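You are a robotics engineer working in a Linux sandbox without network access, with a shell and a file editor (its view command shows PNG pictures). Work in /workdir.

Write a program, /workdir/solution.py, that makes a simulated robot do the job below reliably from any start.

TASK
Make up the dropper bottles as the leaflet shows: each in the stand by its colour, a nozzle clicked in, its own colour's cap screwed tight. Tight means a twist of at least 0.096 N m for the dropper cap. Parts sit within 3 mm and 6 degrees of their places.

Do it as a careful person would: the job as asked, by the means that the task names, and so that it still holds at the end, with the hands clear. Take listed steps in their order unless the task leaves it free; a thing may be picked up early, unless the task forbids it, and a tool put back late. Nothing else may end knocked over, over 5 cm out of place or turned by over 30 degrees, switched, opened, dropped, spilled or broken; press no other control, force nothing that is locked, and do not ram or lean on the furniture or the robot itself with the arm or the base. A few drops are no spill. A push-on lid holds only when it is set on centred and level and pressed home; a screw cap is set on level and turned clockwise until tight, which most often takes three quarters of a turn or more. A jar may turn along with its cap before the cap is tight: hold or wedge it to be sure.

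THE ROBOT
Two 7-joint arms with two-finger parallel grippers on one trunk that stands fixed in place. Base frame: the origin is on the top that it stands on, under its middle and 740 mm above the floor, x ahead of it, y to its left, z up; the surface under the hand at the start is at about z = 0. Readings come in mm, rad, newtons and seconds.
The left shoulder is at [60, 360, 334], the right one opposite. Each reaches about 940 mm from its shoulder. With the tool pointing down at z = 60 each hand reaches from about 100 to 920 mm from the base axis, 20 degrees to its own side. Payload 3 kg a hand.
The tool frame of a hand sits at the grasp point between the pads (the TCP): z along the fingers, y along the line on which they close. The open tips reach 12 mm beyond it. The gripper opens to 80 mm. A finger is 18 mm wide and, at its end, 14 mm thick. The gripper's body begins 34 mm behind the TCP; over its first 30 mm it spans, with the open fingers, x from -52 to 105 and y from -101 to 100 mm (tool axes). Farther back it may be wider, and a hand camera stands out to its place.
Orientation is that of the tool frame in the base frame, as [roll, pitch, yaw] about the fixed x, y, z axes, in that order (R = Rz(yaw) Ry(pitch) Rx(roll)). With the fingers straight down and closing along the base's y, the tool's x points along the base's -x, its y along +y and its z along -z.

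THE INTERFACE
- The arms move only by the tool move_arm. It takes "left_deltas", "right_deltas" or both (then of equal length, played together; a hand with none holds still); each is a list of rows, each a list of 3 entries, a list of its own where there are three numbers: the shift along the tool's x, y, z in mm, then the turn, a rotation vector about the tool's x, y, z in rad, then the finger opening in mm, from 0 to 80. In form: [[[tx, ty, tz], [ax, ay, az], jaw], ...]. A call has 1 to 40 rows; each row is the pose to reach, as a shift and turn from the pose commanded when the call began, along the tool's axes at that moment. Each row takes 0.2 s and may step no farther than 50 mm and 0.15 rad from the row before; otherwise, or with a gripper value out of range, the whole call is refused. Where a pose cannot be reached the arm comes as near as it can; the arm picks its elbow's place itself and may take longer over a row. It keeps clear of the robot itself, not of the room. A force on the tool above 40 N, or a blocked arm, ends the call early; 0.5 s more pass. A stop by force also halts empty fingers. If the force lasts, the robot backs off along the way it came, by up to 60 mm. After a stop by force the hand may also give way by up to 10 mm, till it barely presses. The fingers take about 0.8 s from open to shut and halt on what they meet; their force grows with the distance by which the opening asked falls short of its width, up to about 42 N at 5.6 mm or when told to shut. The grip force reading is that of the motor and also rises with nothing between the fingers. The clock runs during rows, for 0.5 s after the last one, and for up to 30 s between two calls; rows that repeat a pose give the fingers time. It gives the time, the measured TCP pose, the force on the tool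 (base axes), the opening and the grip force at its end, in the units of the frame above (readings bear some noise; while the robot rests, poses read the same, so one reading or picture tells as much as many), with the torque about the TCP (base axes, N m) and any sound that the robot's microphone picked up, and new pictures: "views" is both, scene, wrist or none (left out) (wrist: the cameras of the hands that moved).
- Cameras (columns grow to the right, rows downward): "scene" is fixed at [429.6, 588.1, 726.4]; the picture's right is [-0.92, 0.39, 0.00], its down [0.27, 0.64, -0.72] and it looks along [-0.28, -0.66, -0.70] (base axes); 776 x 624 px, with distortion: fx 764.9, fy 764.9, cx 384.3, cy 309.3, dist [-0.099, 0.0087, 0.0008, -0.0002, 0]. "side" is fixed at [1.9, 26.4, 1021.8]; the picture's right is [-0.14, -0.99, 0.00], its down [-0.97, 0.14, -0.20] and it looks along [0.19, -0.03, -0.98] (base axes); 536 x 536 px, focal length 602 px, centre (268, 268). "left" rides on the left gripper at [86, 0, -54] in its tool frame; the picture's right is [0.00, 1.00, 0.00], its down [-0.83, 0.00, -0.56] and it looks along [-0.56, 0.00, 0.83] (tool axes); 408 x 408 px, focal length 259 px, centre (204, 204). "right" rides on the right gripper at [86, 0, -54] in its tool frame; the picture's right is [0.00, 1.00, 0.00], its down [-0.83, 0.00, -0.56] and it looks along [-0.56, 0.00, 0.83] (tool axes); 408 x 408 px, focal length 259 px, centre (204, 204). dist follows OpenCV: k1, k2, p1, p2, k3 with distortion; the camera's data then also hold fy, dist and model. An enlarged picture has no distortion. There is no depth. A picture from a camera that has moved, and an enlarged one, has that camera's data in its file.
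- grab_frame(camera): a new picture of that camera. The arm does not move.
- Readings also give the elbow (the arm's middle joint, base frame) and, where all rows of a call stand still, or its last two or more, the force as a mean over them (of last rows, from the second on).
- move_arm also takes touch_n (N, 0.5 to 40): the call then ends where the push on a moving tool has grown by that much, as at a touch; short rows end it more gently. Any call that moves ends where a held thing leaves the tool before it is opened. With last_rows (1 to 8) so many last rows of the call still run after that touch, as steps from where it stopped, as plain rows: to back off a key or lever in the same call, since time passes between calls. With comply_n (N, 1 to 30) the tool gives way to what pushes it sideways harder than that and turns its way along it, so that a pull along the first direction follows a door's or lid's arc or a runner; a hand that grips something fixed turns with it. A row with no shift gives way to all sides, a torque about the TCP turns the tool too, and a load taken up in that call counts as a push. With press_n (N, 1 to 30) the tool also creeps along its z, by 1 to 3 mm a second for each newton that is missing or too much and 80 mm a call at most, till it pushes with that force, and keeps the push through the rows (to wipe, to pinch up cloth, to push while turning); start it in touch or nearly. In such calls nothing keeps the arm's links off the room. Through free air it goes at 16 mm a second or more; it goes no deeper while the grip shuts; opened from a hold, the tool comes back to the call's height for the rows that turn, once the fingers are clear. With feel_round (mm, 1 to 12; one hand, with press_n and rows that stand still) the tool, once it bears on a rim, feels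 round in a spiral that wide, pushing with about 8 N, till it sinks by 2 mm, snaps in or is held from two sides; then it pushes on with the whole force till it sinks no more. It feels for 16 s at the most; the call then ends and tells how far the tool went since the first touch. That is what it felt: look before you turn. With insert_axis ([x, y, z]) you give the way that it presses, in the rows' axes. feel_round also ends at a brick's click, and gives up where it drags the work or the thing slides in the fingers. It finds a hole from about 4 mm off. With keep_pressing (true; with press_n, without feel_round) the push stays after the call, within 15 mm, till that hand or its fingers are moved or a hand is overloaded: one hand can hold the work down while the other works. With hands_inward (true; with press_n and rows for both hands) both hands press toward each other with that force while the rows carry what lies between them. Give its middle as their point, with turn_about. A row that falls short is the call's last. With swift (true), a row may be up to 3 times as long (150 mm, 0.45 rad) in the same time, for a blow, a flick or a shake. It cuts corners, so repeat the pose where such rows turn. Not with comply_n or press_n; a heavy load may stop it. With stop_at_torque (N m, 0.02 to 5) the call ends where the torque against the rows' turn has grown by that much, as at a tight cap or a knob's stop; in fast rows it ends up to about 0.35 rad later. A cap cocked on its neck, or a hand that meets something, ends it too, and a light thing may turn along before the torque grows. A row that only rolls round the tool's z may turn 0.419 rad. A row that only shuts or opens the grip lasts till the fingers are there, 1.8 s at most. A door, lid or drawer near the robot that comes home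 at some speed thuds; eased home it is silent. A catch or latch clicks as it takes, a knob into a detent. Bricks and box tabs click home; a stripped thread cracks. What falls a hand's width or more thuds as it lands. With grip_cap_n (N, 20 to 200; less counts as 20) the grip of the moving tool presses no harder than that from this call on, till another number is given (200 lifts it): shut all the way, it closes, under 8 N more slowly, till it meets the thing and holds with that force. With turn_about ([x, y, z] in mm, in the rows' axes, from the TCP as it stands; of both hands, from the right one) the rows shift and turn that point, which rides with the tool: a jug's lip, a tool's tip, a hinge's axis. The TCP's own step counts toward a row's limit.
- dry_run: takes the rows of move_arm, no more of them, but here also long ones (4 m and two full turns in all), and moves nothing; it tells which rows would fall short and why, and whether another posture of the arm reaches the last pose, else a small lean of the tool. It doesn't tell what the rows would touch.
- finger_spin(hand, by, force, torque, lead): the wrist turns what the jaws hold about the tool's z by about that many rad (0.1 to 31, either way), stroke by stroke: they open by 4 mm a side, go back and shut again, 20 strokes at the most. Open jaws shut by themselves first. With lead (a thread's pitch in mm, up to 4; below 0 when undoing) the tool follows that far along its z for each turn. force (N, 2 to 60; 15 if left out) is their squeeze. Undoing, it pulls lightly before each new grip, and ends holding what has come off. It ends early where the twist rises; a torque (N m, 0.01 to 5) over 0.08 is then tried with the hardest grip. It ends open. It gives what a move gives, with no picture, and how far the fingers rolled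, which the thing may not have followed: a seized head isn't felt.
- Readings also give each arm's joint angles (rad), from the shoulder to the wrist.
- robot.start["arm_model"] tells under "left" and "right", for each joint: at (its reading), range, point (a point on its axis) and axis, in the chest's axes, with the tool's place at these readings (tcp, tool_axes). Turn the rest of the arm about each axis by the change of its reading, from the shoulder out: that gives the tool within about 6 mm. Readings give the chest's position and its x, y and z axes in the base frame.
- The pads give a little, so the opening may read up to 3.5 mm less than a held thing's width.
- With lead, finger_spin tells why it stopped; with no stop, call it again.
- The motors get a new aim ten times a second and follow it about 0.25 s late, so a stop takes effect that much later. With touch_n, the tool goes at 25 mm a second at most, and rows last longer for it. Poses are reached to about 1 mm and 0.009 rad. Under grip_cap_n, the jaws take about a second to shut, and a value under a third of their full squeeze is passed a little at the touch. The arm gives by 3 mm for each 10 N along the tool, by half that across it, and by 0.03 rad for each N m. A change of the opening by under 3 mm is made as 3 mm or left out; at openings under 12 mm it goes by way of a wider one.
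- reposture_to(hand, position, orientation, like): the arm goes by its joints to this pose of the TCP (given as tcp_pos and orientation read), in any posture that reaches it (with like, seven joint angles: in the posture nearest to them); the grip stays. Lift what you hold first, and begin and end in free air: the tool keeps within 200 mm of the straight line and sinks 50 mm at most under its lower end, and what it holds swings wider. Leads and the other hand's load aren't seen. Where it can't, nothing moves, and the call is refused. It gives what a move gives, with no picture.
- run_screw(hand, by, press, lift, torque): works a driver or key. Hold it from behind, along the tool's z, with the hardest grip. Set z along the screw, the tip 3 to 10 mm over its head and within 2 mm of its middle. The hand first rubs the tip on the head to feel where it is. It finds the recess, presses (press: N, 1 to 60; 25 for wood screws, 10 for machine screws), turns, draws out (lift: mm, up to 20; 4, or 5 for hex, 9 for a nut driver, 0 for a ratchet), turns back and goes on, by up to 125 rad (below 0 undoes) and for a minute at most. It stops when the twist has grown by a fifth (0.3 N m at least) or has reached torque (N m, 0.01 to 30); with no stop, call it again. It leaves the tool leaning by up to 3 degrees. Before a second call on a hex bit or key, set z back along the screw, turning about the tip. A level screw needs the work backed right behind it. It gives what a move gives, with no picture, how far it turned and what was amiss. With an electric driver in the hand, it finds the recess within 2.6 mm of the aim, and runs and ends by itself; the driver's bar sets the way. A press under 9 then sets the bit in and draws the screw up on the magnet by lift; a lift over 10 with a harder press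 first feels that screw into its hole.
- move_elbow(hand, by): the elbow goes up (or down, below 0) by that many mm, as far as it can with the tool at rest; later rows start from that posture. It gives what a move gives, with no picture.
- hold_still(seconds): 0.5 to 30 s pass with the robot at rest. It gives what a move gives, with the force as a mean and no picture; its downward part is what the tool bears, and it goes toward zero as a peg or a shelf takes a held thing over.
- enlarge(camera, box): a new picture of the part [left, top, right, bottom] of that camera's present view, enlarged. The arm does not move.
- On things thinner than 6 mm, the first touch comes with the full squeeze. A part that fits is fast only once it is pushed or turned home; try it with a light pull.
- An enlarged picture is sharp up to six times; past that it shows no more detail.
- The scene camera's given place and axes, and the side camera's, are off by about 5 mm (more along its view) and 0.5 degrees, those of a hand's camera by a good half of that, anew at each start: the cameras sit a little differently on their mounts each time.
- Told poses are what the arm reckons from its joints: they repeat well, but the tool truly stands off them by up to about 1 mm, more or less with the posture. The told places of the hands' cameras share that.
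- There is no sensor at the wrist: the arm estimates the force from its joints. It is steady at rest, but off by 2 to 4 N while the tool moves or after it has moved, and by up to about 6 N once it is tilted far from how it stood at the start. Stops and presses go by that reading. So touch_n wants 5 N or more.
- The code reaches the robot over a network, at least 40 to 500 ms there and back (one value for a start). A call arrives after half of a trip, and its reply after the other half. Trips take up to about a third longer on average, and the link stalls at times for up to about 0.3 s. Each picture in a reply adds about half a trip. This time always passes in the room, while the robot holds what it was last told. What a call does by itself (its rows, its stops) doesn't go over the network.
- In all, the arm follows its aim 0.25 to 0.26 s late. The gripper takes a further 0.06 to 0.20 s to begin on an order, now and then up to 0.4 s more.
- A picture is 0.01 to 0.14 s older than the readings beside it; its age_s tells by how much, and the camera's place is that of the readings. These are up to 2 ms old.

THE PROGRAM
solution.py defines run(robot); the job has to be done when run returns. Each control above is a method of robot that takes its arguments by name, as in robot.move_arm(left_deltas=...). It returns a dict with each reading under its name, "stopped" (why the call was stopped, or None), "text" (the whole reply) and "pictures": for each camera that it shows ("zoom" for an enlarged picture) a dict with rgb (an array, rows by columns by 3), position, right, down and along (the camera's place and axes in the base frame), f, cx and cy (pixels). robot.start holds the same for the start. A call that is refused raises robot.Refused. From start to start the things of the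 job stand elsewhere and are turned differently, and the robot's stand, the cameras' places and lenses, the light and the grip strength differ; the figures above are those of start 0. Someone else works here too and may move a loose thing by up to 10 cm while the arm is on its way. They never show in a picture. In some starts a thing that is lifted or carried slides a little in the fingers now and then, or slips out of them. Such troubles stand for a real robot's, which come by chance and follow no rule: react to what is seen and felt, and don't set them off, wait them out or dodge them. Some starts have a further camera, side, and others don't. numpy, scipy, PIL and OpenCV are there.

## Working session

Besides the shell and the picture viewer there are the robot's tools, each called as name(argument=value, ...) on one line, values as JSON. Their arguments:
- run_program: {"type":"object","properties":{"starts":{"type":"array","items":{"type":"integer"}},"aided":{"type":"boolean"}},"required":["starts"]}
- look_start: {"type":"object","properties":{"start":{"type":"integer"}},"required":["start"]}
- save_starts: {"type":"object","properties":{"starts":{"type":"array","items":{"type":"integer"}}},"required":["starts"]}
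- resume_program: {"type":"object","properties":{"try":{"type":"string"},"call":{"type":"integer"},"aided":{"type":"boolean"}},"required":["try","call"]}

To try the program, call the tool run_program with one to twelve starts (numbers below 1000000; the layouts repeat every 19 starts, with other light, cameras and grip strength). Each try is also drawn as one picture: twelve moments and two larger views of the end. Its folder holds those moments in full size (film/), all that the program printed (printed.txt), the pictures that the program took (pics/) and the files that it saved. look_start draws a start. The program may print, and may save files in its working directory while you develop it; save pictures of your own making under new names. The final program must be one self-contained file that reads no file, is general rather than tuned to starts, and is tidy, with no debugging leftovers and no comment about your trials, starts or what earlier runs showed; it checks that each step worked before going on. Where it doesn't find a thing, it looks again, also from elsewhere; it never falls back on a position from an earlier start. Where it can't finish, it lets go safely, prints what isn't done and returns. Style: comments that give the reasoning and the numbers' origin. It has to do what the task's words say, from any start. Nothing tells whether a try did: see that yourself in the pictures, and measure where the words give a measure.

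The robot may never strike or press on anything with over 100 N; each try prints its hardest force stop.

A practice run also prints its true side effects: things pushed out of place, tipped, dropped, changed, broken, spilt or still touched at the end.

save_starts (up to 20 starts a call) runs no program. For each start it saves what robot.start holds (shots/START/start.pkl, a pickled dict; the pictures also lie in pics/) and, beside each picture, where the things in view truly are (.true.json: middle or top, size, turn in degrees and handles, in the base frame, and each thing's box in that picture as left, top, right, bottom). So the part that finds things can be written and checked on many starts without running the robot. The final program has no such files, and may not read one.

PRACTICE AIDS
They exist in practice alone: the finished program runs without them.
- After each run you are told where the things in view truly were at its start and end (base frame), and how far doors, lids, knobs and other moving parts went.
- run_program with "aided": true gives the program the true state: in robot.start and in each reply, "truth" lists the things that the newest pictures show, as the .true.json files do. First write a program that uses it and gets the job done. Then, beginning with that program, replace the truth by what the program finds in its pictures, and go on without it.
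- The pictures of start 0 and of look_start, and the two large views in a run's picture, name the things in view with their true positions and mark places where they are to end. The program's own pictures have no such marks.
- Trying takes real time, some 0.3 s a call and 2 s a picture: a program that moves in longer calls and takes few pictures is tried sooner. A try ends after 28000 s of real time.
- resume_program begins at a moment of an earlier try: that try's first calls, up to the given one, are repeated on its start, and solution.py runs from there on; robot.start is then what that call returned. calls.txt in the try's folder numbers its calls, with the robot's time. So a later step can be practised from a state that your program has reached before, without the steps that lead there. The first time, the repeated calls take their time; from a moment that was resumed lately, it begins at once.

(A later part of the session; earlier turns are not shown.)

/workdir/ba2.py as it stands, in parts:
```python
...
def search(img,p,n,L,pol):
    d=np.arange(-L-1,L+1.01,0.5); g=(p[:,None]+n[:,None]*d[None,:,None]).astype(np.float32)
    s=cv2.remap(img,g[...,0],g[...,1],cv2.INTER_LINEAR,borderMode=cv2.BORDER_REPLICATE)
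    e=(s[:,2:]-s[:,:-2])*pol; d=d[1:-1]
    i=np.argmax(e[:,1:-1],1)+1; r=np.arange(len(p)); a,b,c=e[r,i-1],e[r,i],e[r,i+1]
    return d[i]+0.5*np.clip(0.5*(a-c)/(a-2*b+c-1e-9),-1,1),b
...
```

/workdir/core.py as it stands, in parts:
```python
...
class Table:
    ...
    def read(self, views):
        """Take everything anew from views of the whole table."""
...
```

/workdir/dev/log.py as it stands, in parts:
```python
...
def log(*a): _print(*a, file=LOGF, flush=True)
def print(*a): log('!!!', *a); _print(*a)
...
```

```bash
cd /workdir && python brief.py q 032_start6 032_start9 | grep -v "refuses" | grep -v "give c[0-9][0-9]" | cut -c1-420; grep -n -A14 "^TAKE t=746" runs/032_start2/log.txt | head -0; grep -B3 -A6 -m1 "X left reposture" runs/032_start2/log.txt | cut -c1-220; grep "look_at_cap" runs/032_start1/log.txt | head -16 | cut -c1-150; grep "close" runs/032_start1/log.txt | grep phase
```

```text
== 032_start6
  SURVEY missing []
62 red bottle r fit c0.3
124 yellow bottle r fit c0.2
193 blue bottle r fit c0.3
298 nozzle r give c0.2
416 nozzle r give c1.8
548 nozzle r give c2.1
671 yellow cap l give c0.3 w25.0 w26.0 z97.1m.83 w25.8 p5.8 T4.78 z95.0m.91 w25.3 p12.7 T4.77 z93.2m.80 PEEL z93.4m.85 w26.0 p-3.4 T4.88 z91.2m.94 w26.0 p-3.5 T2.88! z89.5m.81
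904 red cap r give c0.6 w25.2 w26.0 z97.2m.93 w25.8 p4.8 T4.98 z95.0m.88 w25.3 p12.5 T4.69 z93.5m.84 PEEL z93.0m.86 PEEL z92.9m.84 PEEL z92.6m.84 w25.7 p-10.2 T4.78 z90.3m.87 w25.7 p-4.1 T0.82! z91.0m.97 PEEL z89.8m.97 w26.0 p0.2 T0.06! z89.3m.90
1195 blue cap l give c4.4 w25.2 w26.0 z98.4m.77 PEEL z98.5m.79 PEEL z92.4m.61 PEEL z93.3m.78 PEEL z95.7m.62 w25.5 p5.0 T4.47 z90.9m.74 w25.7 p-9.4 T4.98 z93.2m.89 w25.8 p-3.2 T4.80 z90.7m.92 w25.8 p3.6 T1.87! z89.8m.92
  !!! All three bottles are made up.
END 1350.8587028980255
== 032_start9
  SURVEY missing []
42 nozzle l move c7.0 (fixtures holder #1 0.46) PUT_DOWN (resting nozzle #5 0.13)
96 yellow cap l move c0.8 w25.2 PUT_DOWN
134 nozzle l move c2.4 PUT_DOWN
186 red bottle r fit c0.3
233 blue bottle r fit c0.3
281 yellow bottle r fit c2.7
339 nozzle l give c0.3
461 nozzle r give c0.4
585 nozzle l give c0.9
691 red cap l give c0.3 w25.2 w25.9 z97.6m.92 w25.6 p9.0 T4.58 z95.6m.93 w25.6 p-11.3 T4.37 z93.2m.94 w25.9 p-2.6 T4.57 z91.5m.89 PEEL z91.0m.94 w25.9 p2.1 T1.16! z90.4m.95
892 blue cap l give c0.3 w25.2 w25.9 z97.8m.46 PEEL z97.9m.67 PEEL z97.0m.60 w24.8 p10.9 T4.51 z97.9m.93 w25.6 p6.1 T4.88 z95.7m.89 w24.8 p-14.3 T4.78 z93.7m.81 PEEL z93.2m.95 w25.6 p-0.3 T4.79 z91.5m.97 PEEL z91.0m.94 w25.6 p9.5 T1.03! z90.1m.89
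1150 yellow cap l give c2.7
1166 yellow cap l give c5.7
1176 yellow cap l give c8.7
  SURVEY missing []
  SURVEY missing []
  SURVEY missing []
  SURVEY missing []
  SURVEY missing []
  !!! Not done: yellow cap
END 1302.593097448349
      691.2 r reposture_to   p=[339.6, -399.8, 500.3] F=[-0.6, -0.4, -0.2] Mz=-0.2 w=20.1  
PUT_IN t=691 real=546 left blue
      693.0 l reposture_to   p=[390.4, -157.9, 250.0] F=[2.9, 1.7, -2.0] Mz=-0.27 w=11.1  
   X left reposture_to the left arm refuses: it found no way there; nothing moved
      695.2 l reposture_to   p=[375.0, -68.0, 134.3] F=[0.9, 0.2, -0.7] Mz=-0.03 w=11.1  
      697.3 l reposture_to   p=[346.4, -18.8, 250.7] F=[2.4, 1.1, -1.5] Mz=0.09 w=11.1 DQ=0.05 
      698.6 l reposture_to   p=[346.5, -19.2, 132.0] F=[0.0, 2.1, 0.4] Mz=0.19 w=11.1 DQ=0.07 
   measure_held nozzle #53 match=1.00 fits=1 d=[-0.12  0.01  0.42] w=[0.   0.02 0.  ] at=[346.55 -18.9  116.69]
   look_at_seat neck #54 match=0.87 fits=1 d=[0.5  0.34 0.  ] w=[0. 0. 0.] at=[346.86 -18.31   3.9 ]
      702.3 l move_arm 2 {'touch_n': 10.0} p=[347.2, -17.9, 109.7] F=[2.0, 1.0, 0.1] Mz=0.17 w=11.1  
   look_at_cap cap #66 match=0.84 fits=3 d=[-3.07  3.1   0.43] w=[-0.03 -0.03  0.  ] at=[297.53  -9.59  98.23]
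   look_at_cap cap #67 match=0.72 fits=9 d=[2.78 5.4  1.25] w=[-0.01  0.01 -0.  ] at=[303.77  -7.59  99.05]
   look_at_cap cap #68 match=0.72 fits=9 d=[3.08 5.04 1.59] w=[-0.01  0.01 -0.  ] at=[303.77  -7.65  99.09]
   look_at_cap cap #69 match=0.67 fits=9 d=[3.11 5.28 1.49] w=[-0.01  0.01 -0.  ] at=[303.8   -7.51  99.09]
   look_at_cap cap #70 match=0.72 fits=9 d=[3.62 5.54 1.66] w=[-0.01  0.01 -0.  ] at=[303.9   -7.64  98.96]
   look_at_cap cap #71 match=0.70 fits=9 d=[3.45 5.3  1.31] w=[-0.01  0.01 -0.  ] at=[303.84  -7.57  98.92]
   look_at_cap cap #72 match=0.77 fits=9 d=[2.64 5.61 1.69] w=[-0.01 -0.   -0.  ] at=[303.63  -7.77  99.  ]
   look_at_cap cap #74 match=0.74 fits=9 d=[1.98 3.36 4.93] w=[-0.01  0.02  0.  ] at=[305.28  -6.69  99.13]
   look_at_cap cap #75 match=0.93 fits=3 d=[-4.99 -2.19  1.69] w=[ 0.01 -0.02  0.  ] at=[299.42 -11.12  95.89]
   look_at_cap cap #76 match=0.92 fits=3 d=[-4.12 -3.61  2.09] w=[-0.01  0.   -0.  ] at=[301.14 -10.75  96.19]
   look_at_cap cap #77 match=0.93 fits=3 d=[-3.5  -3.96  1.73] w=[-0.01  0.    0.  ] at=[301.37 -10.5   96.33]
   look_at_cap cap #78 match=0.89 fits=3 d=[-3.83 -3.77  1.24] w=[-0.01 -0.   -0.  ] at=[301.91 -10.63  96.44]
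   look_at_cap cap #79 match=0.96 fits=3 d=[-4.31 -3.06  2.02] w=[-0.01  0.    0.  ] at=[301.43  -9.71  96.52]
   look_at_cap cap #80 match=0.91 fits=3 d=[-3.65 -3.96  2.1 ] w=[-0.01  0.   -0.  ] at=[301.9  -10.47  96.3 ]
   look_at_cap cap #81 match=0.89 fits=3 d=[-3.51 -3.61  2.02] w=[-0.01  0.   -0.  ] at=[301.65 -10.44  96.32]
   look_at_cap cap #83 match=0.94 fits=3 d=[-0.33 -0.05 -0.08] w=[ 0.  0. -0.] at=[300.07 -12.52  95.72]
   close right cap w=25.1 phase=-14.9 off=[-0.  -0.3 13.2]
   close right cap w=26.0 phase=4.3 off=[-0.6 -0.  14.2]
   close right cap w=26.0 phase=4.0 off=[ 0.1 -0.1 14.5]
   close right cap w=25.8 phase=3.8 off=[-0.4  0.1 13.8]
   close right cap w=25.8 phase=8.8 off=[-0.5 -0.6 13.6]
   close right cap w=25.3 phase=-6.2 off=[-0.7 -0.2 16.3]
   close right cap w=25.5 phase=6.0 off=[-0.5  0.1 14. ]
   close right cap w=25.3 phase=-12.6 off=[-0.2  0.4 13.3]
   close right cap w=26.0 phase=0.4 off=[-0.4 -0.3 14.2]
```

```bash
cd /workdir && python - <<'E'
import re,glob,cv2,numpy as np
ims=[]
for d in sorted(glob.glob('runs/032*')):
    L=[l for l in open(d+'/log.txt').read().split('\n') if l.startswith(('   look_at_cap','PEEL','   close','   twist','SCREW'))]
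    for i,l in enumerate(L):
        if l.startswith('PEEL') and not L[i-2].startswith('PEEL'):
            n=int(re.search(r'#(\d+)',L[i-1]).group(1)); cl=[x for x in L[:i] if x.startswith('   close')][-1]
            print(len(ims),d[-6:],L[i-1][19:100],'|',cl[9:60],'|',L[i-2][3:50] if 'twist' in L[i-2] else 'first')
            im=cv2.resize(cv2.imread(glob.glob(f'{d}/fit{n:03d}_*.jpg')[0]),(300,300)); cv2.putText(im,str(len(ims)),(5,25),0,.8,(255,255,255),2); ims.append(im)
while len(ims)%5: ims.append(ims[0]*0)
cv2.imwrite('/tmp/a.png',np.vstack([np.hstack(ims[k:k+5]) for k in range(0,len(ims),5)]))
E
```

```text
0 start1 #66 match=0.84 fits=3 d=[-3.07  3.1   0.43] w=[-0.03 -0.03  0.  ] at=[297.53  -9. | left red cap w=26.0  | first
1 start1 #75 match=0.93 fits=3 d=[-4.99 -2.19  1.69] w=[ 0.01 -0.02  0.  ] at=[299.42 -11. | right cap w=25.1 phase=-14.9 off=[-0.  -0.3 13.2] | twist span=4.7 free=17.1 turned=4.70 w=25.5 -> 
2 start1 #86 match=0.91 fits=3 d=[-3.3  -2.56  0.58] w=[ 0.03 -0.04 -0.  ] at=[297.16 -13. | right cap w=25.8 phase=3.8 off=[-0.4  0.1 13.8] | twist span=4.6 free=0.9 turned=1.64 w=25.8 -> T
3 start1 #100 match=0.99 fits=3 d=[-3.96 -2.9   0.53] w=[ 0.02 -0.04  0.  ] at=[339.72  34 | right cap w=25.5 phase=6.0 off=[-0.5  0.1 14. ] | twist span=4.6 free=9.4 turned=4.57 w=25.5 -> F
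4 start2 #79 match=0.93 fits=3 d=[2.9  2.78 0.71] w=[-0.03  0.04 -0.  ] at=[350.32 -16.41  | right cap w=25.8 phase=6.2 off=[-0.2  0.8 13.4] | twist span=4.9 free=14.1 turned=4.87 w=25.8 -> 
5 start2 #83 match=0.95 fits=3 d=[-1.69 -3.73  0.55] w=[ 0.05 -0.01  0.  ] at=[346.24 -21. | right cap w=26.1 phase=-0.5 off=[ 0.   0.2 14.3] | twist span=4.5 free=-0.4 turned=0.91 w=25.8 -> 
6 start6 #60 match=0.80 fits=3 d=[-2.43 -3.93  0.29] w=[ 0.05 -0.03  0.  ] at=[260.28  -2. | right cap w=25.3 phase=12.7 off=[-0.   0.5 13.8] | twist span=4.8 free=8.6 turned=4.77 w=25.3 -> F
7 start6 #75 match=0.84 fits=3 d=[4.25 1.52 0.89] w=[-0.03  0.05  0.  ] at=[323.69  31.16  | left cap w=25.3 phase=12.5 off=[-0.2 -0.  13.3] | twist span=4.7 free=8.5 turned=4.69 w=25.2 -> F
8 start6 #80 match=0.97 fits=3 d=[0.49 4.27 0.81] w=[-0.04  0.02  0.  ] at=[321.78  32.66  | left cap w=25.7 phase=-4.1 off=[ 1.  -0.7 13.7] | twist span=4.7 free=-1.4 turned=0.82 w=25.7 -> 
9 start6 #92 match=0.77 fits=3 d=[ 3.73 -1.33  0.45] w=[ 0.02  0.06 -0.  ] at=[209.07 -27. | right blue cap w=26.0  | first
10 start9 #70 match=0.89 fits=3 d=[-3.07 -2.6   0.48] w=[ 0.03 -0.04 -0.  ] at=[330.99  87. | right cap w=25.9 phase=-2.6 off=[-0.4 -0.5 14. ] | twist span=4.6 free=4.7 turned=4.57 w=25.6 -> F
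11 start9 #82 match=0.46 fits=9 d=[ 0.3  -6.38 -6.74] w=[0.04 0.06 0.  ] at=[337.84 -43.93  | right blue cap w=25.9  | first
12 start9 #87 match=0.81 fits=3 d=[-3.39 -2.8   0.4 ] w=[ 0.03 -0.05  0.  ] at=[335.07 -40. | right cap w=24.8 phase=-14.3 off=[ 0.1  0.1 14. ] | twist span=4.8 free=9.9 turned=4.78 w=24.8 -> F
13 start9 #89 match=0.97 fits=3 d=[-3.62 -2.54  0.76] w=[ 0.03 -0.04  0.  ] at=[334.95 -41. | right cap w=25.6 phase=-0.3 off=[ 0.4 -0.2 13.6] | twist span=4.8 free=4.8 turned=4.79 w=25.6 -> F
```

View /tmp/a.png

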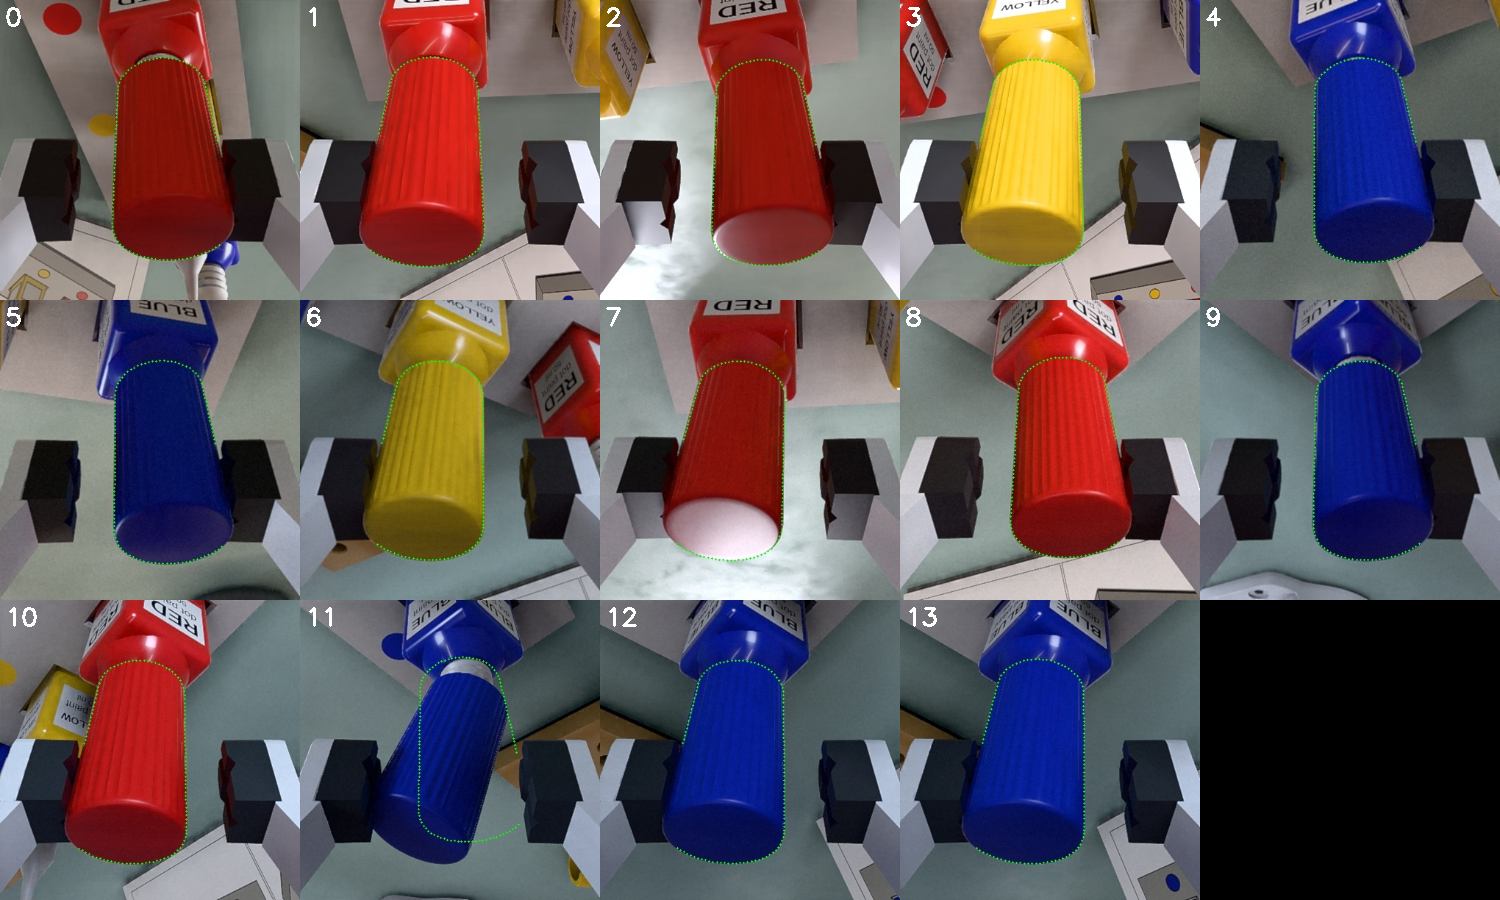

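```bash
cd /workdir && ls && wc -l src/*.py && cat src/p7_job.py
```

```text
ba1.py
ba2.py
ba3.py
ba4.py
ba5.py
brief.py
build.py
cal1.pkl
cal3.pkl
cal5.pkl
core.py
dev
ed.py
exbase.py
fl.py
kin.py
layouts.py
meas.py
meas2.py
meas3.py
meas3b.py
mont.py
pics
runs
shots
show.sh
show_starts.py
solution.py
src
start0
sv.py
t_bottle.py
t_cal.py
t_find.py
t_ik.py
t_mock.py
t_plan.py
t_probe.py
t_why.py
v
   24 src/p0_head.py
   95 src/p1_geom.py
  104 src/p2_shapes.py
  310 src/p3_vision.py
  317 src/p4_arm.py
  272 src/p5_find.py
  259 src/p6_plan.py
  518 src/p7_job.py
 1899 total
# ---------------------------------------------------------------- the job

GRIP = 20.          # N: the least that can be asked; it holds every part, and does not squash the thin cap
FIRM_GRIP = 32.     # N: lets the pads give a cap well over the twist at which they stop
THREAD_PITCH = 3.
CAP_CLEAR = 36.     # an opening that leaves 5 mm on each side of a cap
TOUCH = 10.         # N: well over the 2 to 4 N by which the force reading drifts
GIVE = 0.3          # mm by which the arm gives for each N along the tool
TWIST = 0.3         # N m: three times what counts as tight, and clear of the torque reading's noise
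# Poses for looking over the table (x, y on the arm's own side, z, tilt); the second pair if the first is not enough.
LOOKOUTS = (((350, 360, 400, 0.55), (350, 80, 400, 0.42)), ((450, 240, 400, 0.65), (270, -30, 340, 0.4)))


class Job:
    def __init__(self, robot):
        readings = dict(robot.start, whole=robot.start['pictures'])
        self.arms = [Arm(robot, name, readings) for name in ('left', 'right')]
        self.table = Table()
        self.failures = []      # tool poses at which a grasp has failed
        self.pending = None     # the colour whose next part may be on its seat, but is not known to be home

    # ------------------------------------------------------------ getting about

    def other(self, arm):
        return self.arms[arm is self.arms[0]]

    def idle(self, arm):
        """The other arm's blocks while it waits at home."""
        return self.other(arm).blocks(self.other(arm).home)

    def travel(self, arm, goal):
        if np.abs(goal - arm.joints).max() < 0.05:
            return
        other = self.other(arm)
        blocks = self.table.blocks() + other.blocks(other.joints) + (other.held.blocks() if other.load else [])
        legs, level = route(arm, goal, blocks)
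        for joints, tools in legs:
            if level:
                arm.follow(tools)
            else:
                arm.repose(joints)

    def park(self, arm):
        self.travel(arm, arm.home)

    def clear(self):
        """From any state: both hands empty and at home."""
        for arm in self.arms:
            arm.load = arm.load if arm.opening > 3 else None
            arm.withdraw()
        for arm in sorted(self.arms, key=lambda arm: bool(arm.load)):
            if arm.load:
                self.put_down(arm)
            if self.table.leaflet is None and arm.tool[2, 3] < 390:     # nothing is known yet: straight up, over all
                arm.move(shift(-20, 0, 400 - arm.tool[2, 3]) @ arm.tool)
            self.park(arm)

    # ------------------------------------------------------------ looking

    def survey(self):
        views = []
        for lookouts in LOOKOUTS:
            for arm in self.arms:
                for x, y, z, tilt in lookouts:
                    self.travel(arm, arm.chain.solve([pointing_down(x, arm.side * y, z, tilt)])[0][0])
                    if arm.mount is MOUNT:
                        arm.calibrate()
                    arm.grip(80)
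                    views.append(arm.panorama())
                self.park(arm)
            try:
                self.table.read(views)
            except Trouble:
                if lookouts is LOOKOUTS[-1]:
                    raise
                continue
            if self.pending:
                self.resume(self.pending)
            if not self.table.missing():
                return

    def measure_fixtures(self, arm, part):
        """Where the fingers will pass close by the stand or the holder, the survey is not exact enough."""
        for thing in self.table.fixtures:
            if thing.blocks()[0].distance(part.middle) < 40:
                blocks = blocks_of(self.table.things(thing))
                thing.place, _ = fit([arm.look(part.middle, 70)], thing.shape, thing.place, (2, 2, 0, 0, 0, 0.02), 3, blocks)

    def measure_resting(self, part, views, radius=8):
        """Fit a resting part to the views of an approach. The newest has to show it, since it may have been moved."""
        blocks = blocks_of(self.table.things(part))
        found = refit(views, part, blocks)
        match = score(views[-1:], found, blocks)
        if len(views) == 1:     # from close by, it may turn out to rest in another way
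            better, other = identify(views, part.kind, part.colour, part.middle, self.table.fixtures, radius)
            if better > match + 0.08:
                match, found = better, other
        if match < MATCH - 0.1:
            raise Trouble(f'the {part} is no longer where it was')
        turned = part.kind == 'cap' and found.axis @ part.axis < 0     # its outline is the same both ways round
        part.place, part.leans = found.place @ turn(Y * np.pi * turned), found.leans
        if part.kind == 'cap':
            part.place = right_way_round(views, part)

    def measure_held(self, holder, views):
        """Fit the holder's load. The pads fix it along their y, but it may have slid or swung between them."""
        part, axes = holder.held, holder.tool[:3, :3]
        blocks = finger_blocks(holder.tool, holder.opening)
        best = 0, None
        for x, z, swing in [(0, 0, 0), *itertools.product((0, -4, 4), (0, -5, 5), (0, -0.2, 0.2))]:
            start = holder.tool @ shift(x, 0, z) @ turn(Y * swing) @ inverse(holder.load[1])
            place, match = fit(views, part.shape, start, (3, 1, 3, 0.02, 0.1, 0.02), 3, blocks, axes)
            best = max(best, (match, place), key=first)
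            if match > 0.7:
                break
        if best[0] < 0.4:
            raise Trouble(f'the {part} is not to be seen in the {holder.name} hand')
        return best[1]

    def measure_seat(self, arm, kind, colour):
        """Where a part has to go: by the stand for a bottle, else by the bottle's neck or its nozzle."""
        seat, stand = self.table.seat(kind, colour), self.table.stand
        if kind == 'bottle':
            views = [arm.look(stand.middle, 125), arm.look(seat[:3, 3] + (0, 0, STAND_HEIGHT), 50)]
            place, match = fit(views, STAND, stand.place, reach=5, blocks=blocks_of(self.table.things(stand) + [arm.held]))
            if match < 0.4:
                raise Trouble('the stand is no longer where it was')
            stand.place = place
            return self.table.seat(kind, colour)
        below = STEPS[STEPS.index(kind) - 1]
        place = self.look_at_seat(arm, below, colour, self.table.seat(below, colour), 3, 0)
        if place is None:
            raise Trouble(f'the {colour} {below} is no longer in its place')
        return shift(*place[:2, 3] - seat[:2, 3]) @ seat

    def look_at_seat(self, arm, kind, colour, seat, aside, over):
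        """The pose of a part that may be so far beside and over its seat; None if it does not show there."""
        shape = NECK if kind == 'bottle' else SHAPES[kind]
        blocks = blocks_of(self.table.things(colour) + ([arm.held] if arm.load else []))
        if kind == 'nozzle':
            blocks.append(post(seat, NECK_RADIUS, -20, 0))
        view = arm.look(carry(seat, shape.middle + Z * over / 2), shape.radius + 8 + over / 2)
        place, match = max((fit([view], shape, shift(z=z) @ seat, (aside, aside, over, 0, 0, 0), 3, blocks)
                            for z in range(0, over + 1, 4)), key=lambda found: found[1])
        return place if match > 0.42 else None

    def look_at_cap(self, arm, colour):
        """The pose of the cap between the open fingers; None unless it stands upright and clear of both pads."""
        upright, gap = arm.tool @ inverse(top_hold('cap')), arm.opening / 2 - CAP_RADIUS
        view = arm.look(upright[:3, 3], CAP.radius + 14)
        blocks = blocks_of(self.table.things(colour)) + finger_blocks(arm.tool, arm.opening)
        best = 0, None
        for z, y in itertools.product((0, -4, 4), (0, -gap, gap)):      # it may hang on a pad and tip the bottle
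            start = upright @ shift(0, y, z) @ turn(-X * y / 100)
            place, match = fit([view], CAP, start, (3, 3, 3, 0.02, 0.02, 0), 3, blocks)
            best = max(best, (match, place), key=first)
            if best[0] > 0.7 and y == gap:
                break
        match, place = best
        x, y, _ = carry(inverse(arm.tool) @ place, (0, 0, TOP_GRASP['cap'][0]))
        return place if match > 0.5 and abs(y) < gap - 1.8 and abs(x) < 5 else None

    # ------------------------------------------------------------ choosing what to do

    def ways(self, part, uses, table):
        """The ways in which either arm can take a part, cheapest first. What has failed before costs more."""
        options, found = grasps(part, uses), []
        for arm in self.arms:
            for way in ways_to_take(arm, part, options, table.blocks(part) + self.idle(arm)):
                gaps = (apart(part.place @ way.grasp.hold, tool) for tool in self.failures)
                found.append(way._replace(cost=way.cost + 3 * sum(far < 10 and angle < 0.3 for far, angle in gaps)))
        return sorted(found, key=first)

    def seating(self, arm, kind, hold, colour):
        blocks = self.table.filled(kind).blocks(colour) + self.idle(arm)
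        return way_to_seat(arm, kind, hold, self.table.seat(kind, colour), blocks)

    def direct(self, part, table):
        """The best way to put a part in without setting it down between: cost, way and colour; or None."""
        best = np.inf, None, None
        ways = self.ways(part, DIRECT, table)
        for colour in self.table.takers(part):
            for way in ways:
                if way.cost + 1 > best[0]:
                    break
                fitter, hold = ((way.arm, way.grasp.hold) if way.grasp.use == 'fit' else
                                (self.other(way.arm), top_hold(part.kind)))
                best = min(best, (way.cost + self.seating(fitter, part.kind, hold, colour)[0], way, colour), key=first)
        return best if best[0] < np.inf else None

    def advance(self):
        """Do the next thing. Parts in tight spots are moved out first, while the stand is still empty."""
        table = self.table
        kind = STEPS[min(table.stage.values())]
        for part in table.parts:
            if not self.direct(part, table.filled(part.kind)) and self.relocate(part):
                return
        due = [part for part in table.parts if part.kind == kind]
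        if not due:
            raise Trouble(f'no loose {kind} is to be seen')
        plans = [(*plan, part) for part in due if (plan := self.direct(part, table))]
        if plans:
            _, way, colour, part = min(plans, key=first)
            self.take(part, way)
            self.put_in(way.arm if way.grasp.use == 'fit' else self.hand_over(way.arm, colour), colour)
            return
        for part in sorted(table.parts, key=lambda part: np.linalg.norm(part.middle - due[0].middle)):
            if self.relocate(part):     # the parts are in each other's way
                return
        raise Trouble(f'there is no way to take the {due[0]}')

    # ------------------------------------------------------------ handling parts

    def take(self, part, way):
        """Go in along the fingers and look three times on the way; grip the part and lift it."""
        arm, grasp, views = way.arm, way.grasp, []
        goal = part.place @ grasp.hold
        self.failures.append(goal)      # struck off again if all goes well
        self.park(self.other(arm))
        self.travel(arm, way.joints)
        arm.grip(grasp.opening)
        arm.exit = arm.tool
        self.measure_fixtures(arm, part)
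        for back in (STANDOFF, 45, 16):
            arm.move(goal @ shift(z=-back), 20, touch_n=TOUCH)
            views.append(arm.look(part.middle, part.shape.radius + 5 + back / 10))
            self.measure_resting(part, views)
            alike = [option for option in grasps(part, [grasp.use])
                     if abs(option.opening - arm.jaw) < 1.5 and apart(part.place @ option.hold, goal)[1] < 0.12]
            ways = ways_to_take(arm, part, alike, self.table.blocks(part) + self.idle(arm))
            if not ways:
                raise Changed(f'the {part} cannot be taken as planned')
            grasp = min(ways, key=first).grasp
            goal = part.place @ grasp.hold
        arm.settle(goal @ shift(z=-10), touch_n=TOUCH)
        arm.settle(goal, touch_n=TOUCH)
        self.close(arm, part, grasp.width if grasp.use in DIRECT else None)
        self.table.parts.remove(part)
        arm.load, arm.exit = (part, grasp.hold), shift(z=LIFT) @ goal
        arm.withdraw()
        arm.rest()
        self.failures.pop()

    def close(self, arm, part, width):
        """Grip a part. The pads give, so the opening reads up to 3.5 mm less than its width."""
        opening = arm.jaw
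        arm.grip(0, GRIP)
        arm.gripped = arm.opening
        if arm.opening < 4 or (width and not width - 3.5 < arm.opening < width + 1.5):
            arm.grip(opening)
            raise Trouble(f'the {arm.name} hand did not get hold of the {part}')

    def release(self, arm):
        arm.load = None
        arm.grip(arm.opening + 10)

    def lower(self, arm, goal):
        """Lower the load until it touches, or to 3 mm under the goal. Gives the height left over the goal."""
        stopped = arm.play(arm.line(shift(z=-3) @ goal, 4), touch_n=8)['stopped']
        arm.rest()
        if not stopped:     # take the push out, or the hand would sink once it opens
            arm.play([shift(z=max(arm.tool[2, 3] - goal[2, 3] + 3, 0)) @ arm.tool])
        return arm.tool[2, 3] - goal[2, 3]

    def good_place(self, arm, part, hold, opening):
        """A free place from which the part can later be put in, with the posture over it; or None."""
        later = self.table.filled(part.kind)
        later.parts = [other for other in self.table.parts if other is not part]
        for place, joints in itertools.islice(ways_to_put(arm, part, hold, opening, later.blocks() + self.idle(arm)), 48):
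            plan = self.direct(part.at(place).laid_flat() if part.leans else part.at(place), later)
            if plan and plan[0] < 6:
                return place, joints
        return None

    def relocate(self, part):
        """Move a part to a good place. False if there is no way to."""
        ways = self.ways(part, ANY, self.table)
        for way in ways[:1] + [way for way in ways if way.arm is not ways[0].arm][:1] + ways[4:20:6]:
            if self.good_place(way.arm, part, way.grasp.hold, way.grasp.opening):
                self.take(part, way)
                self.put_down(way.arm)
                return True
        return False

    def put_down(self, arm):
        """Set the load down as it rested before, and look where it has come to rest."""
        part, hold = arm.load
        self.park(self.other(arm))
        found = (self.good_place(arm, part, hold, arm.opening + 12)
                 or next(ways_to_put(arm, part, hold, arm.opening + 12, self.table.blocks() + self.idle(arm)), None))
        if not found:
            raise Trouble(f'there is no free place for the {part}')
        place, joints = found
        self.travel(arm, joints)
        self.lower(arm, place @ hold)
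        self.release(arm)
        arm.exit = arm.tool @ shift(z=-STANDOFF)
        arm.withdraw()
        part = part.at(place)
        self.table.parts.append(part)
        self.measure_resting(part, [arm.look(part.middle, part.shape.radius + 30)], 25)

    def hand_over(self, giver, colour):
        """The other hand takes the load by its top, again with three looks on the way in. Gives that hand."""
        taker, part = self.other(giver), giver.load[0]
        near = giver.tool[:3, 3], self.table.seat(part.kind, colour)[:3, 3]
        giving, taking, hold = meeting(giver, taker, near, self.table.blocks())
        width, views = TOP_GRASP[part.kind][1], []
        self.travel(giver, giving)
        taker.grip(width + 12)
        self.travel(taker, taking)
        taker.exit = taker.tool
        for back in (STANDOFF, 45, 16):
            taker.move(giver.held.place @ hold @ shift(z=-back), 20, touch_n=TOUCH)
            views.append(taker.look(giver.held.middle, part.shape.radius + 5 + back / 10))
            giver.load = part, inverse(self.measure_held(giver, views)) @ giver.tool
        taker.settle(giver.held.place @ hold @ shift(z=-10), touch_n=TOUCH)
        taker.settle(giver.held.place @ hold, touch_n=TOUCH)
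        self.close(taker, part, width)
        self.release(giver)
        taker.load = part.at(shift(*taker.tool[:2, 3])), hold       # from now on it would be set down upright
        for arm in (taker, giver):
            arm.exit = arm.tool @ shift(z=-60)
        taker.withdraw()
        giver.withdraw()
        self.park(giver)
        return taker

    # ------------------------------------------------------------ putting parts in

    def put_in(self, arm, colour):
        part, hold = arm.load
        kind, self.pending = part.kind, colour
        cost, spin, joints = self.seating(arm, kind, hold, colour)
        if not np.isfinite(cost):
            raise Trouble(f'the {arm.name} arm cannot bring the {part} to its seat')
        self.travel(arm, joints)
        for attempt in range(4):
            hold = inverse(self.measure_held(arm, [arm.look(arm.held.middle, part.shape.radius + 8)])) @ arm.tool
            arm.load = part, hold
            seat = self.measure_seat(arm, kind, colour)
            goal = seat @ spin @ hold
            arm.exit = shift(z=HOVER[kind]) @ goal
            arm.settle(shift(z=ENTRY[kind]) @ goal, touch_n=TOUCH)
            if attempt >= 2:    # it has missed twice by sight alone
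                arm.step([shift()] * 10, press_n=8, feel_round=3)
            if kind == 'nozzle':
                entered = self.press(arm)
            else:               # a cap rests on its thread 8 mm over its seat, or on the nozzle's flange, which centres it
                entered = self.lower(arm, shift(z=8 * (kind == 'cap')) @ goal) < 8
            if entered:
                self.release(arm)
                self.finish(arm, kind, colour, seat)
                return
            arm.withdraw()
        raise Trouble(f'the {part} does not go in')

    def press(self, arm):
        """Push a nozzle down in steps of 2 mm, with the fingertips on its flange. False if it has not entered.

        It snaps in from 3 mm over its seat. On the neck's rim it stays over 5 mm, and then 30 N is enough.
        """
        idle, arm.sounds = arm.force[2], ''
        for _ in range(30):
            stopped = arm.play([shift(z=-2) @ arm.tool])['stopped']
            arm.rest()
            push, height = arm.force[2] - idle, arm.tool[2, 3] - TIP - FLANGE_HEIGHT - MOUTH
            home = 'snap' in arm.sounds or height < 1
            if stopped or push > (20 if home else 30 if height > 5 else 45):
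                break
        arm.play([shift(z=GIVE * max(push, 0)) @ arm.tool])
        return home or height <= 5

    def screw(self, arm, colour, seat):
        """Screw a cap on, stroke by stroke. Gives its pose once it is tight, all the way down and clear of the pads."""
        blocks = self.table.blocks(colour) + self.idle(arm)
        tight, peels, turned, lowest = False, 0, 0., np.inf
        aside = off_flats(arm.gripped) or ASKEW
        for _ in range(30):
            arm.grip(CAP_CLEAR)
            place = self.look_at_cap(arm, colour)
            if place is None:
                if peels == 6:
                    raise Trouble(f'the {colour} cap does not stand free between the fingers')
                tight, peels = False, peels + 1
                self.peel(arm, peels, blocks)
                continue
            height = place[2, 3] - seat[2, 3]
            if tight and height < 1.2:
                return place
            if height < lowest - 0.8:
                turned, lowest = 0., height
            elif turned > 4 * np.pi:    # a thread takes within one turn
                break
            back = aside + FACET * np.floor((free_roll(arm, blocks)[0] - aside) / FACET)
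            across = (arm.tool @ turn(-Z * back))[:3, 0]
            arm.roll(-back)
            arm.settle(aimed(place[:3, 3] + Z * TOP_GRASP['cap'][0], -Z, across), touch_n=TOUCH)
            self.close(arm, 'cap', 2 * CAP_RADIUS)
            aside, span = off_flats(arm.gripped), free_roll(arm, blocks)[1]
            # The height is good to half a mm, which is 1 rad of the thread.
            tight, turned = self.twist(arm, span, 2 * np.pi * height / THREAD_PITCH - 1), turned + span
        arm.grip(CAP_CLEAR)
        raise Trouble(f'the {colour} cap does not go down on its thread')

    def twist(self, arm, span, free):
        """Turn the cap by span at most, slowly after the free angle. True if the twist stops it twice at one angle.

        The square pocket keeps the bottle from turning; pressing down keeps the stand from turning.
        A stop takes effect a quarter of a second late, and a single one may be a jerk of the joints.
        """
        start, stop, done, firm = arm.joints[6], None, 0., False
        for _ in range(16):
            stride, end = (0.2, min(free, span)) if done < min(free, span) - 0.2 else (0.03, span)
            count = min(int((end - done) / stride), 37)
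            if count < 1:
                break
            if stride < 0.2 and not firm and done > free - 0.2:
                arm.grip(0, FIRM_GRIP)
                firm = True
            rolls = np.r_[0, 0, 0, np.arange(1, count + 1) * stride]
            stopped = arm.step([turn(Z * roll) for roll in rolls], stop_at_torque=TWIST, press_n=16 if firm else 8)['stopped']
            before, done = done, arm.chain.sense * (arm.joints[6] - start)
            if stopped and 'torque grew' in stopped:
                if stop is not None and done - stop < 0.12:
                    return True
                stop = done
            elif stopped or done - before < rolls[-1] / 2:
                break
        arm.step([shift(z=-GIVE * max(arm.force[2], 0))])
        return False

    def peel(self, arm, attempt, blocks):
        """Free a pad in which a rib of the cap has jammed: press the bottle into its pocket and shear sideways.

        The bottle tips by 7 mm before it bears on the pocket; the rest of the way builds up 15 to 25 N.
        A quarter turn of the open fingers then sets it upright again.
        """
        tool, slide = arm.tool, (17 if attempt < 3 else 21) * (-1) ** attempt
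        way = np.vstack([np.linspace(start, end, count + 1)[1:] for start, end, count in (
            ((0, 0, 0), (0, 0, 8), 3), ((0, 0, 8), (slide, 0, 8), 10), ((slide, 0, 8), (0, 0, 0), 5))])
        if arm.step([shift(*point) for point in way])['stopped']:
            arm.move(tool, 4)
        back = min(free_roll(arm, blocks)[0], np.pi / 2)
        arm.roll(-back)
        arm.roll(back)

    def finish(self, arm, kind, colour, seat):
        """With the open hand round a part on its seat: finish the step, draw back and see that the part is home."""
        if kind == 'cap':
            seat = shift(*self.screw(arm, colour, seat)[:2, 3] - seat[:2, 3]) @ seat
        arm.withdraw()
        place = self.look_at_seat(arm, kind, colour, seat, 1.5 if kind == 'bottle' else 0.7, 4)
        # One view tells the height to 1.7 mm; a nozzle that has not clicked in stands over 3 mm high.
        if place is None or abs(place[2, 3] - seat[2, 3]) > 2.6:
            raise Trouble(f'the {colour} {kind} is not home')
        self.table.stage[colour] += 1
        self.pending = None

    def resume(self, colour):
        """After trouble, a part that is not on the table may be on its seat: look, and finish it there."""
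        kind = STEPS[self.table.stage[colour]]
        if (kind, None if kind == 'nozzle' else colour) in self.table.missing():
            hold, (_, width) = top_hold(kind), TOP_GRASP[kind]
            cost, spin, joints, arm = min(((*self.seating(arm, kind, hold, colour), arm) for arm in self.arms), key=first)
            if not np.isfinite(cost):
                raise Trouble(f'neither arm reaches the seat of the {colour} {kind}')
            arm.grip(width + 14)
            self.travel(arm, joints)
            seat = self.table.seat(kind, colour)
            place = self.look_at_seat(arm, kind, colour, seat, 2, 16)
            if place is not None:
                seat, arm.exit = shift(*place[:2, 3] - seat[:2, 3]) @ seat, arm.tool
                if kind != 'bottle':
                    arm.settle(place @ spin @ hold, touch_n=TOUCH)
                if kind == 'nozzle':
                    self.close(arm, kind, width)
                    self.press(arm)
                    self.release(arm)
                self.finish(arm, kind, colour, seat)
            self.park(arm)
        self.pending = None

    def work(self):
        self.clear()
        self.survey()
        changes = 0
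        for _ in range(24):     # nine parts, some of them moved first
            if not self.table.wanted():
                return
            try:
                self.advance()
            except Changed as change:
                changes += 1
                if changes > 4:
                    raise
                print(f'{change}; planning anew')
                self.clear()
        raise Trouble('the work does not get on')


def run(robot):
    job = Job(robot)
    attempts = Counter()        # by the number of parts that are left
    while job.table.wanted() and attempts[len(job.table.wanted())] < 5:
        attempts[len(job.table.wanted())] += 1
        try:
            job.work()
        except Trouble as trouble:
            print(f'{trouble}; looking again')
    for _ in range(3):
        try:
            job.clear()
            break
        except Trouble as trouble:
            print(trouble)
    left = [f'{colour} {kind}' for colour in COLOURS for kind in STEPS[job.table.stage[colour]:]]
    print('Not done: ' + ', '.join(left) if left else 'All three bottles are made up.')
```

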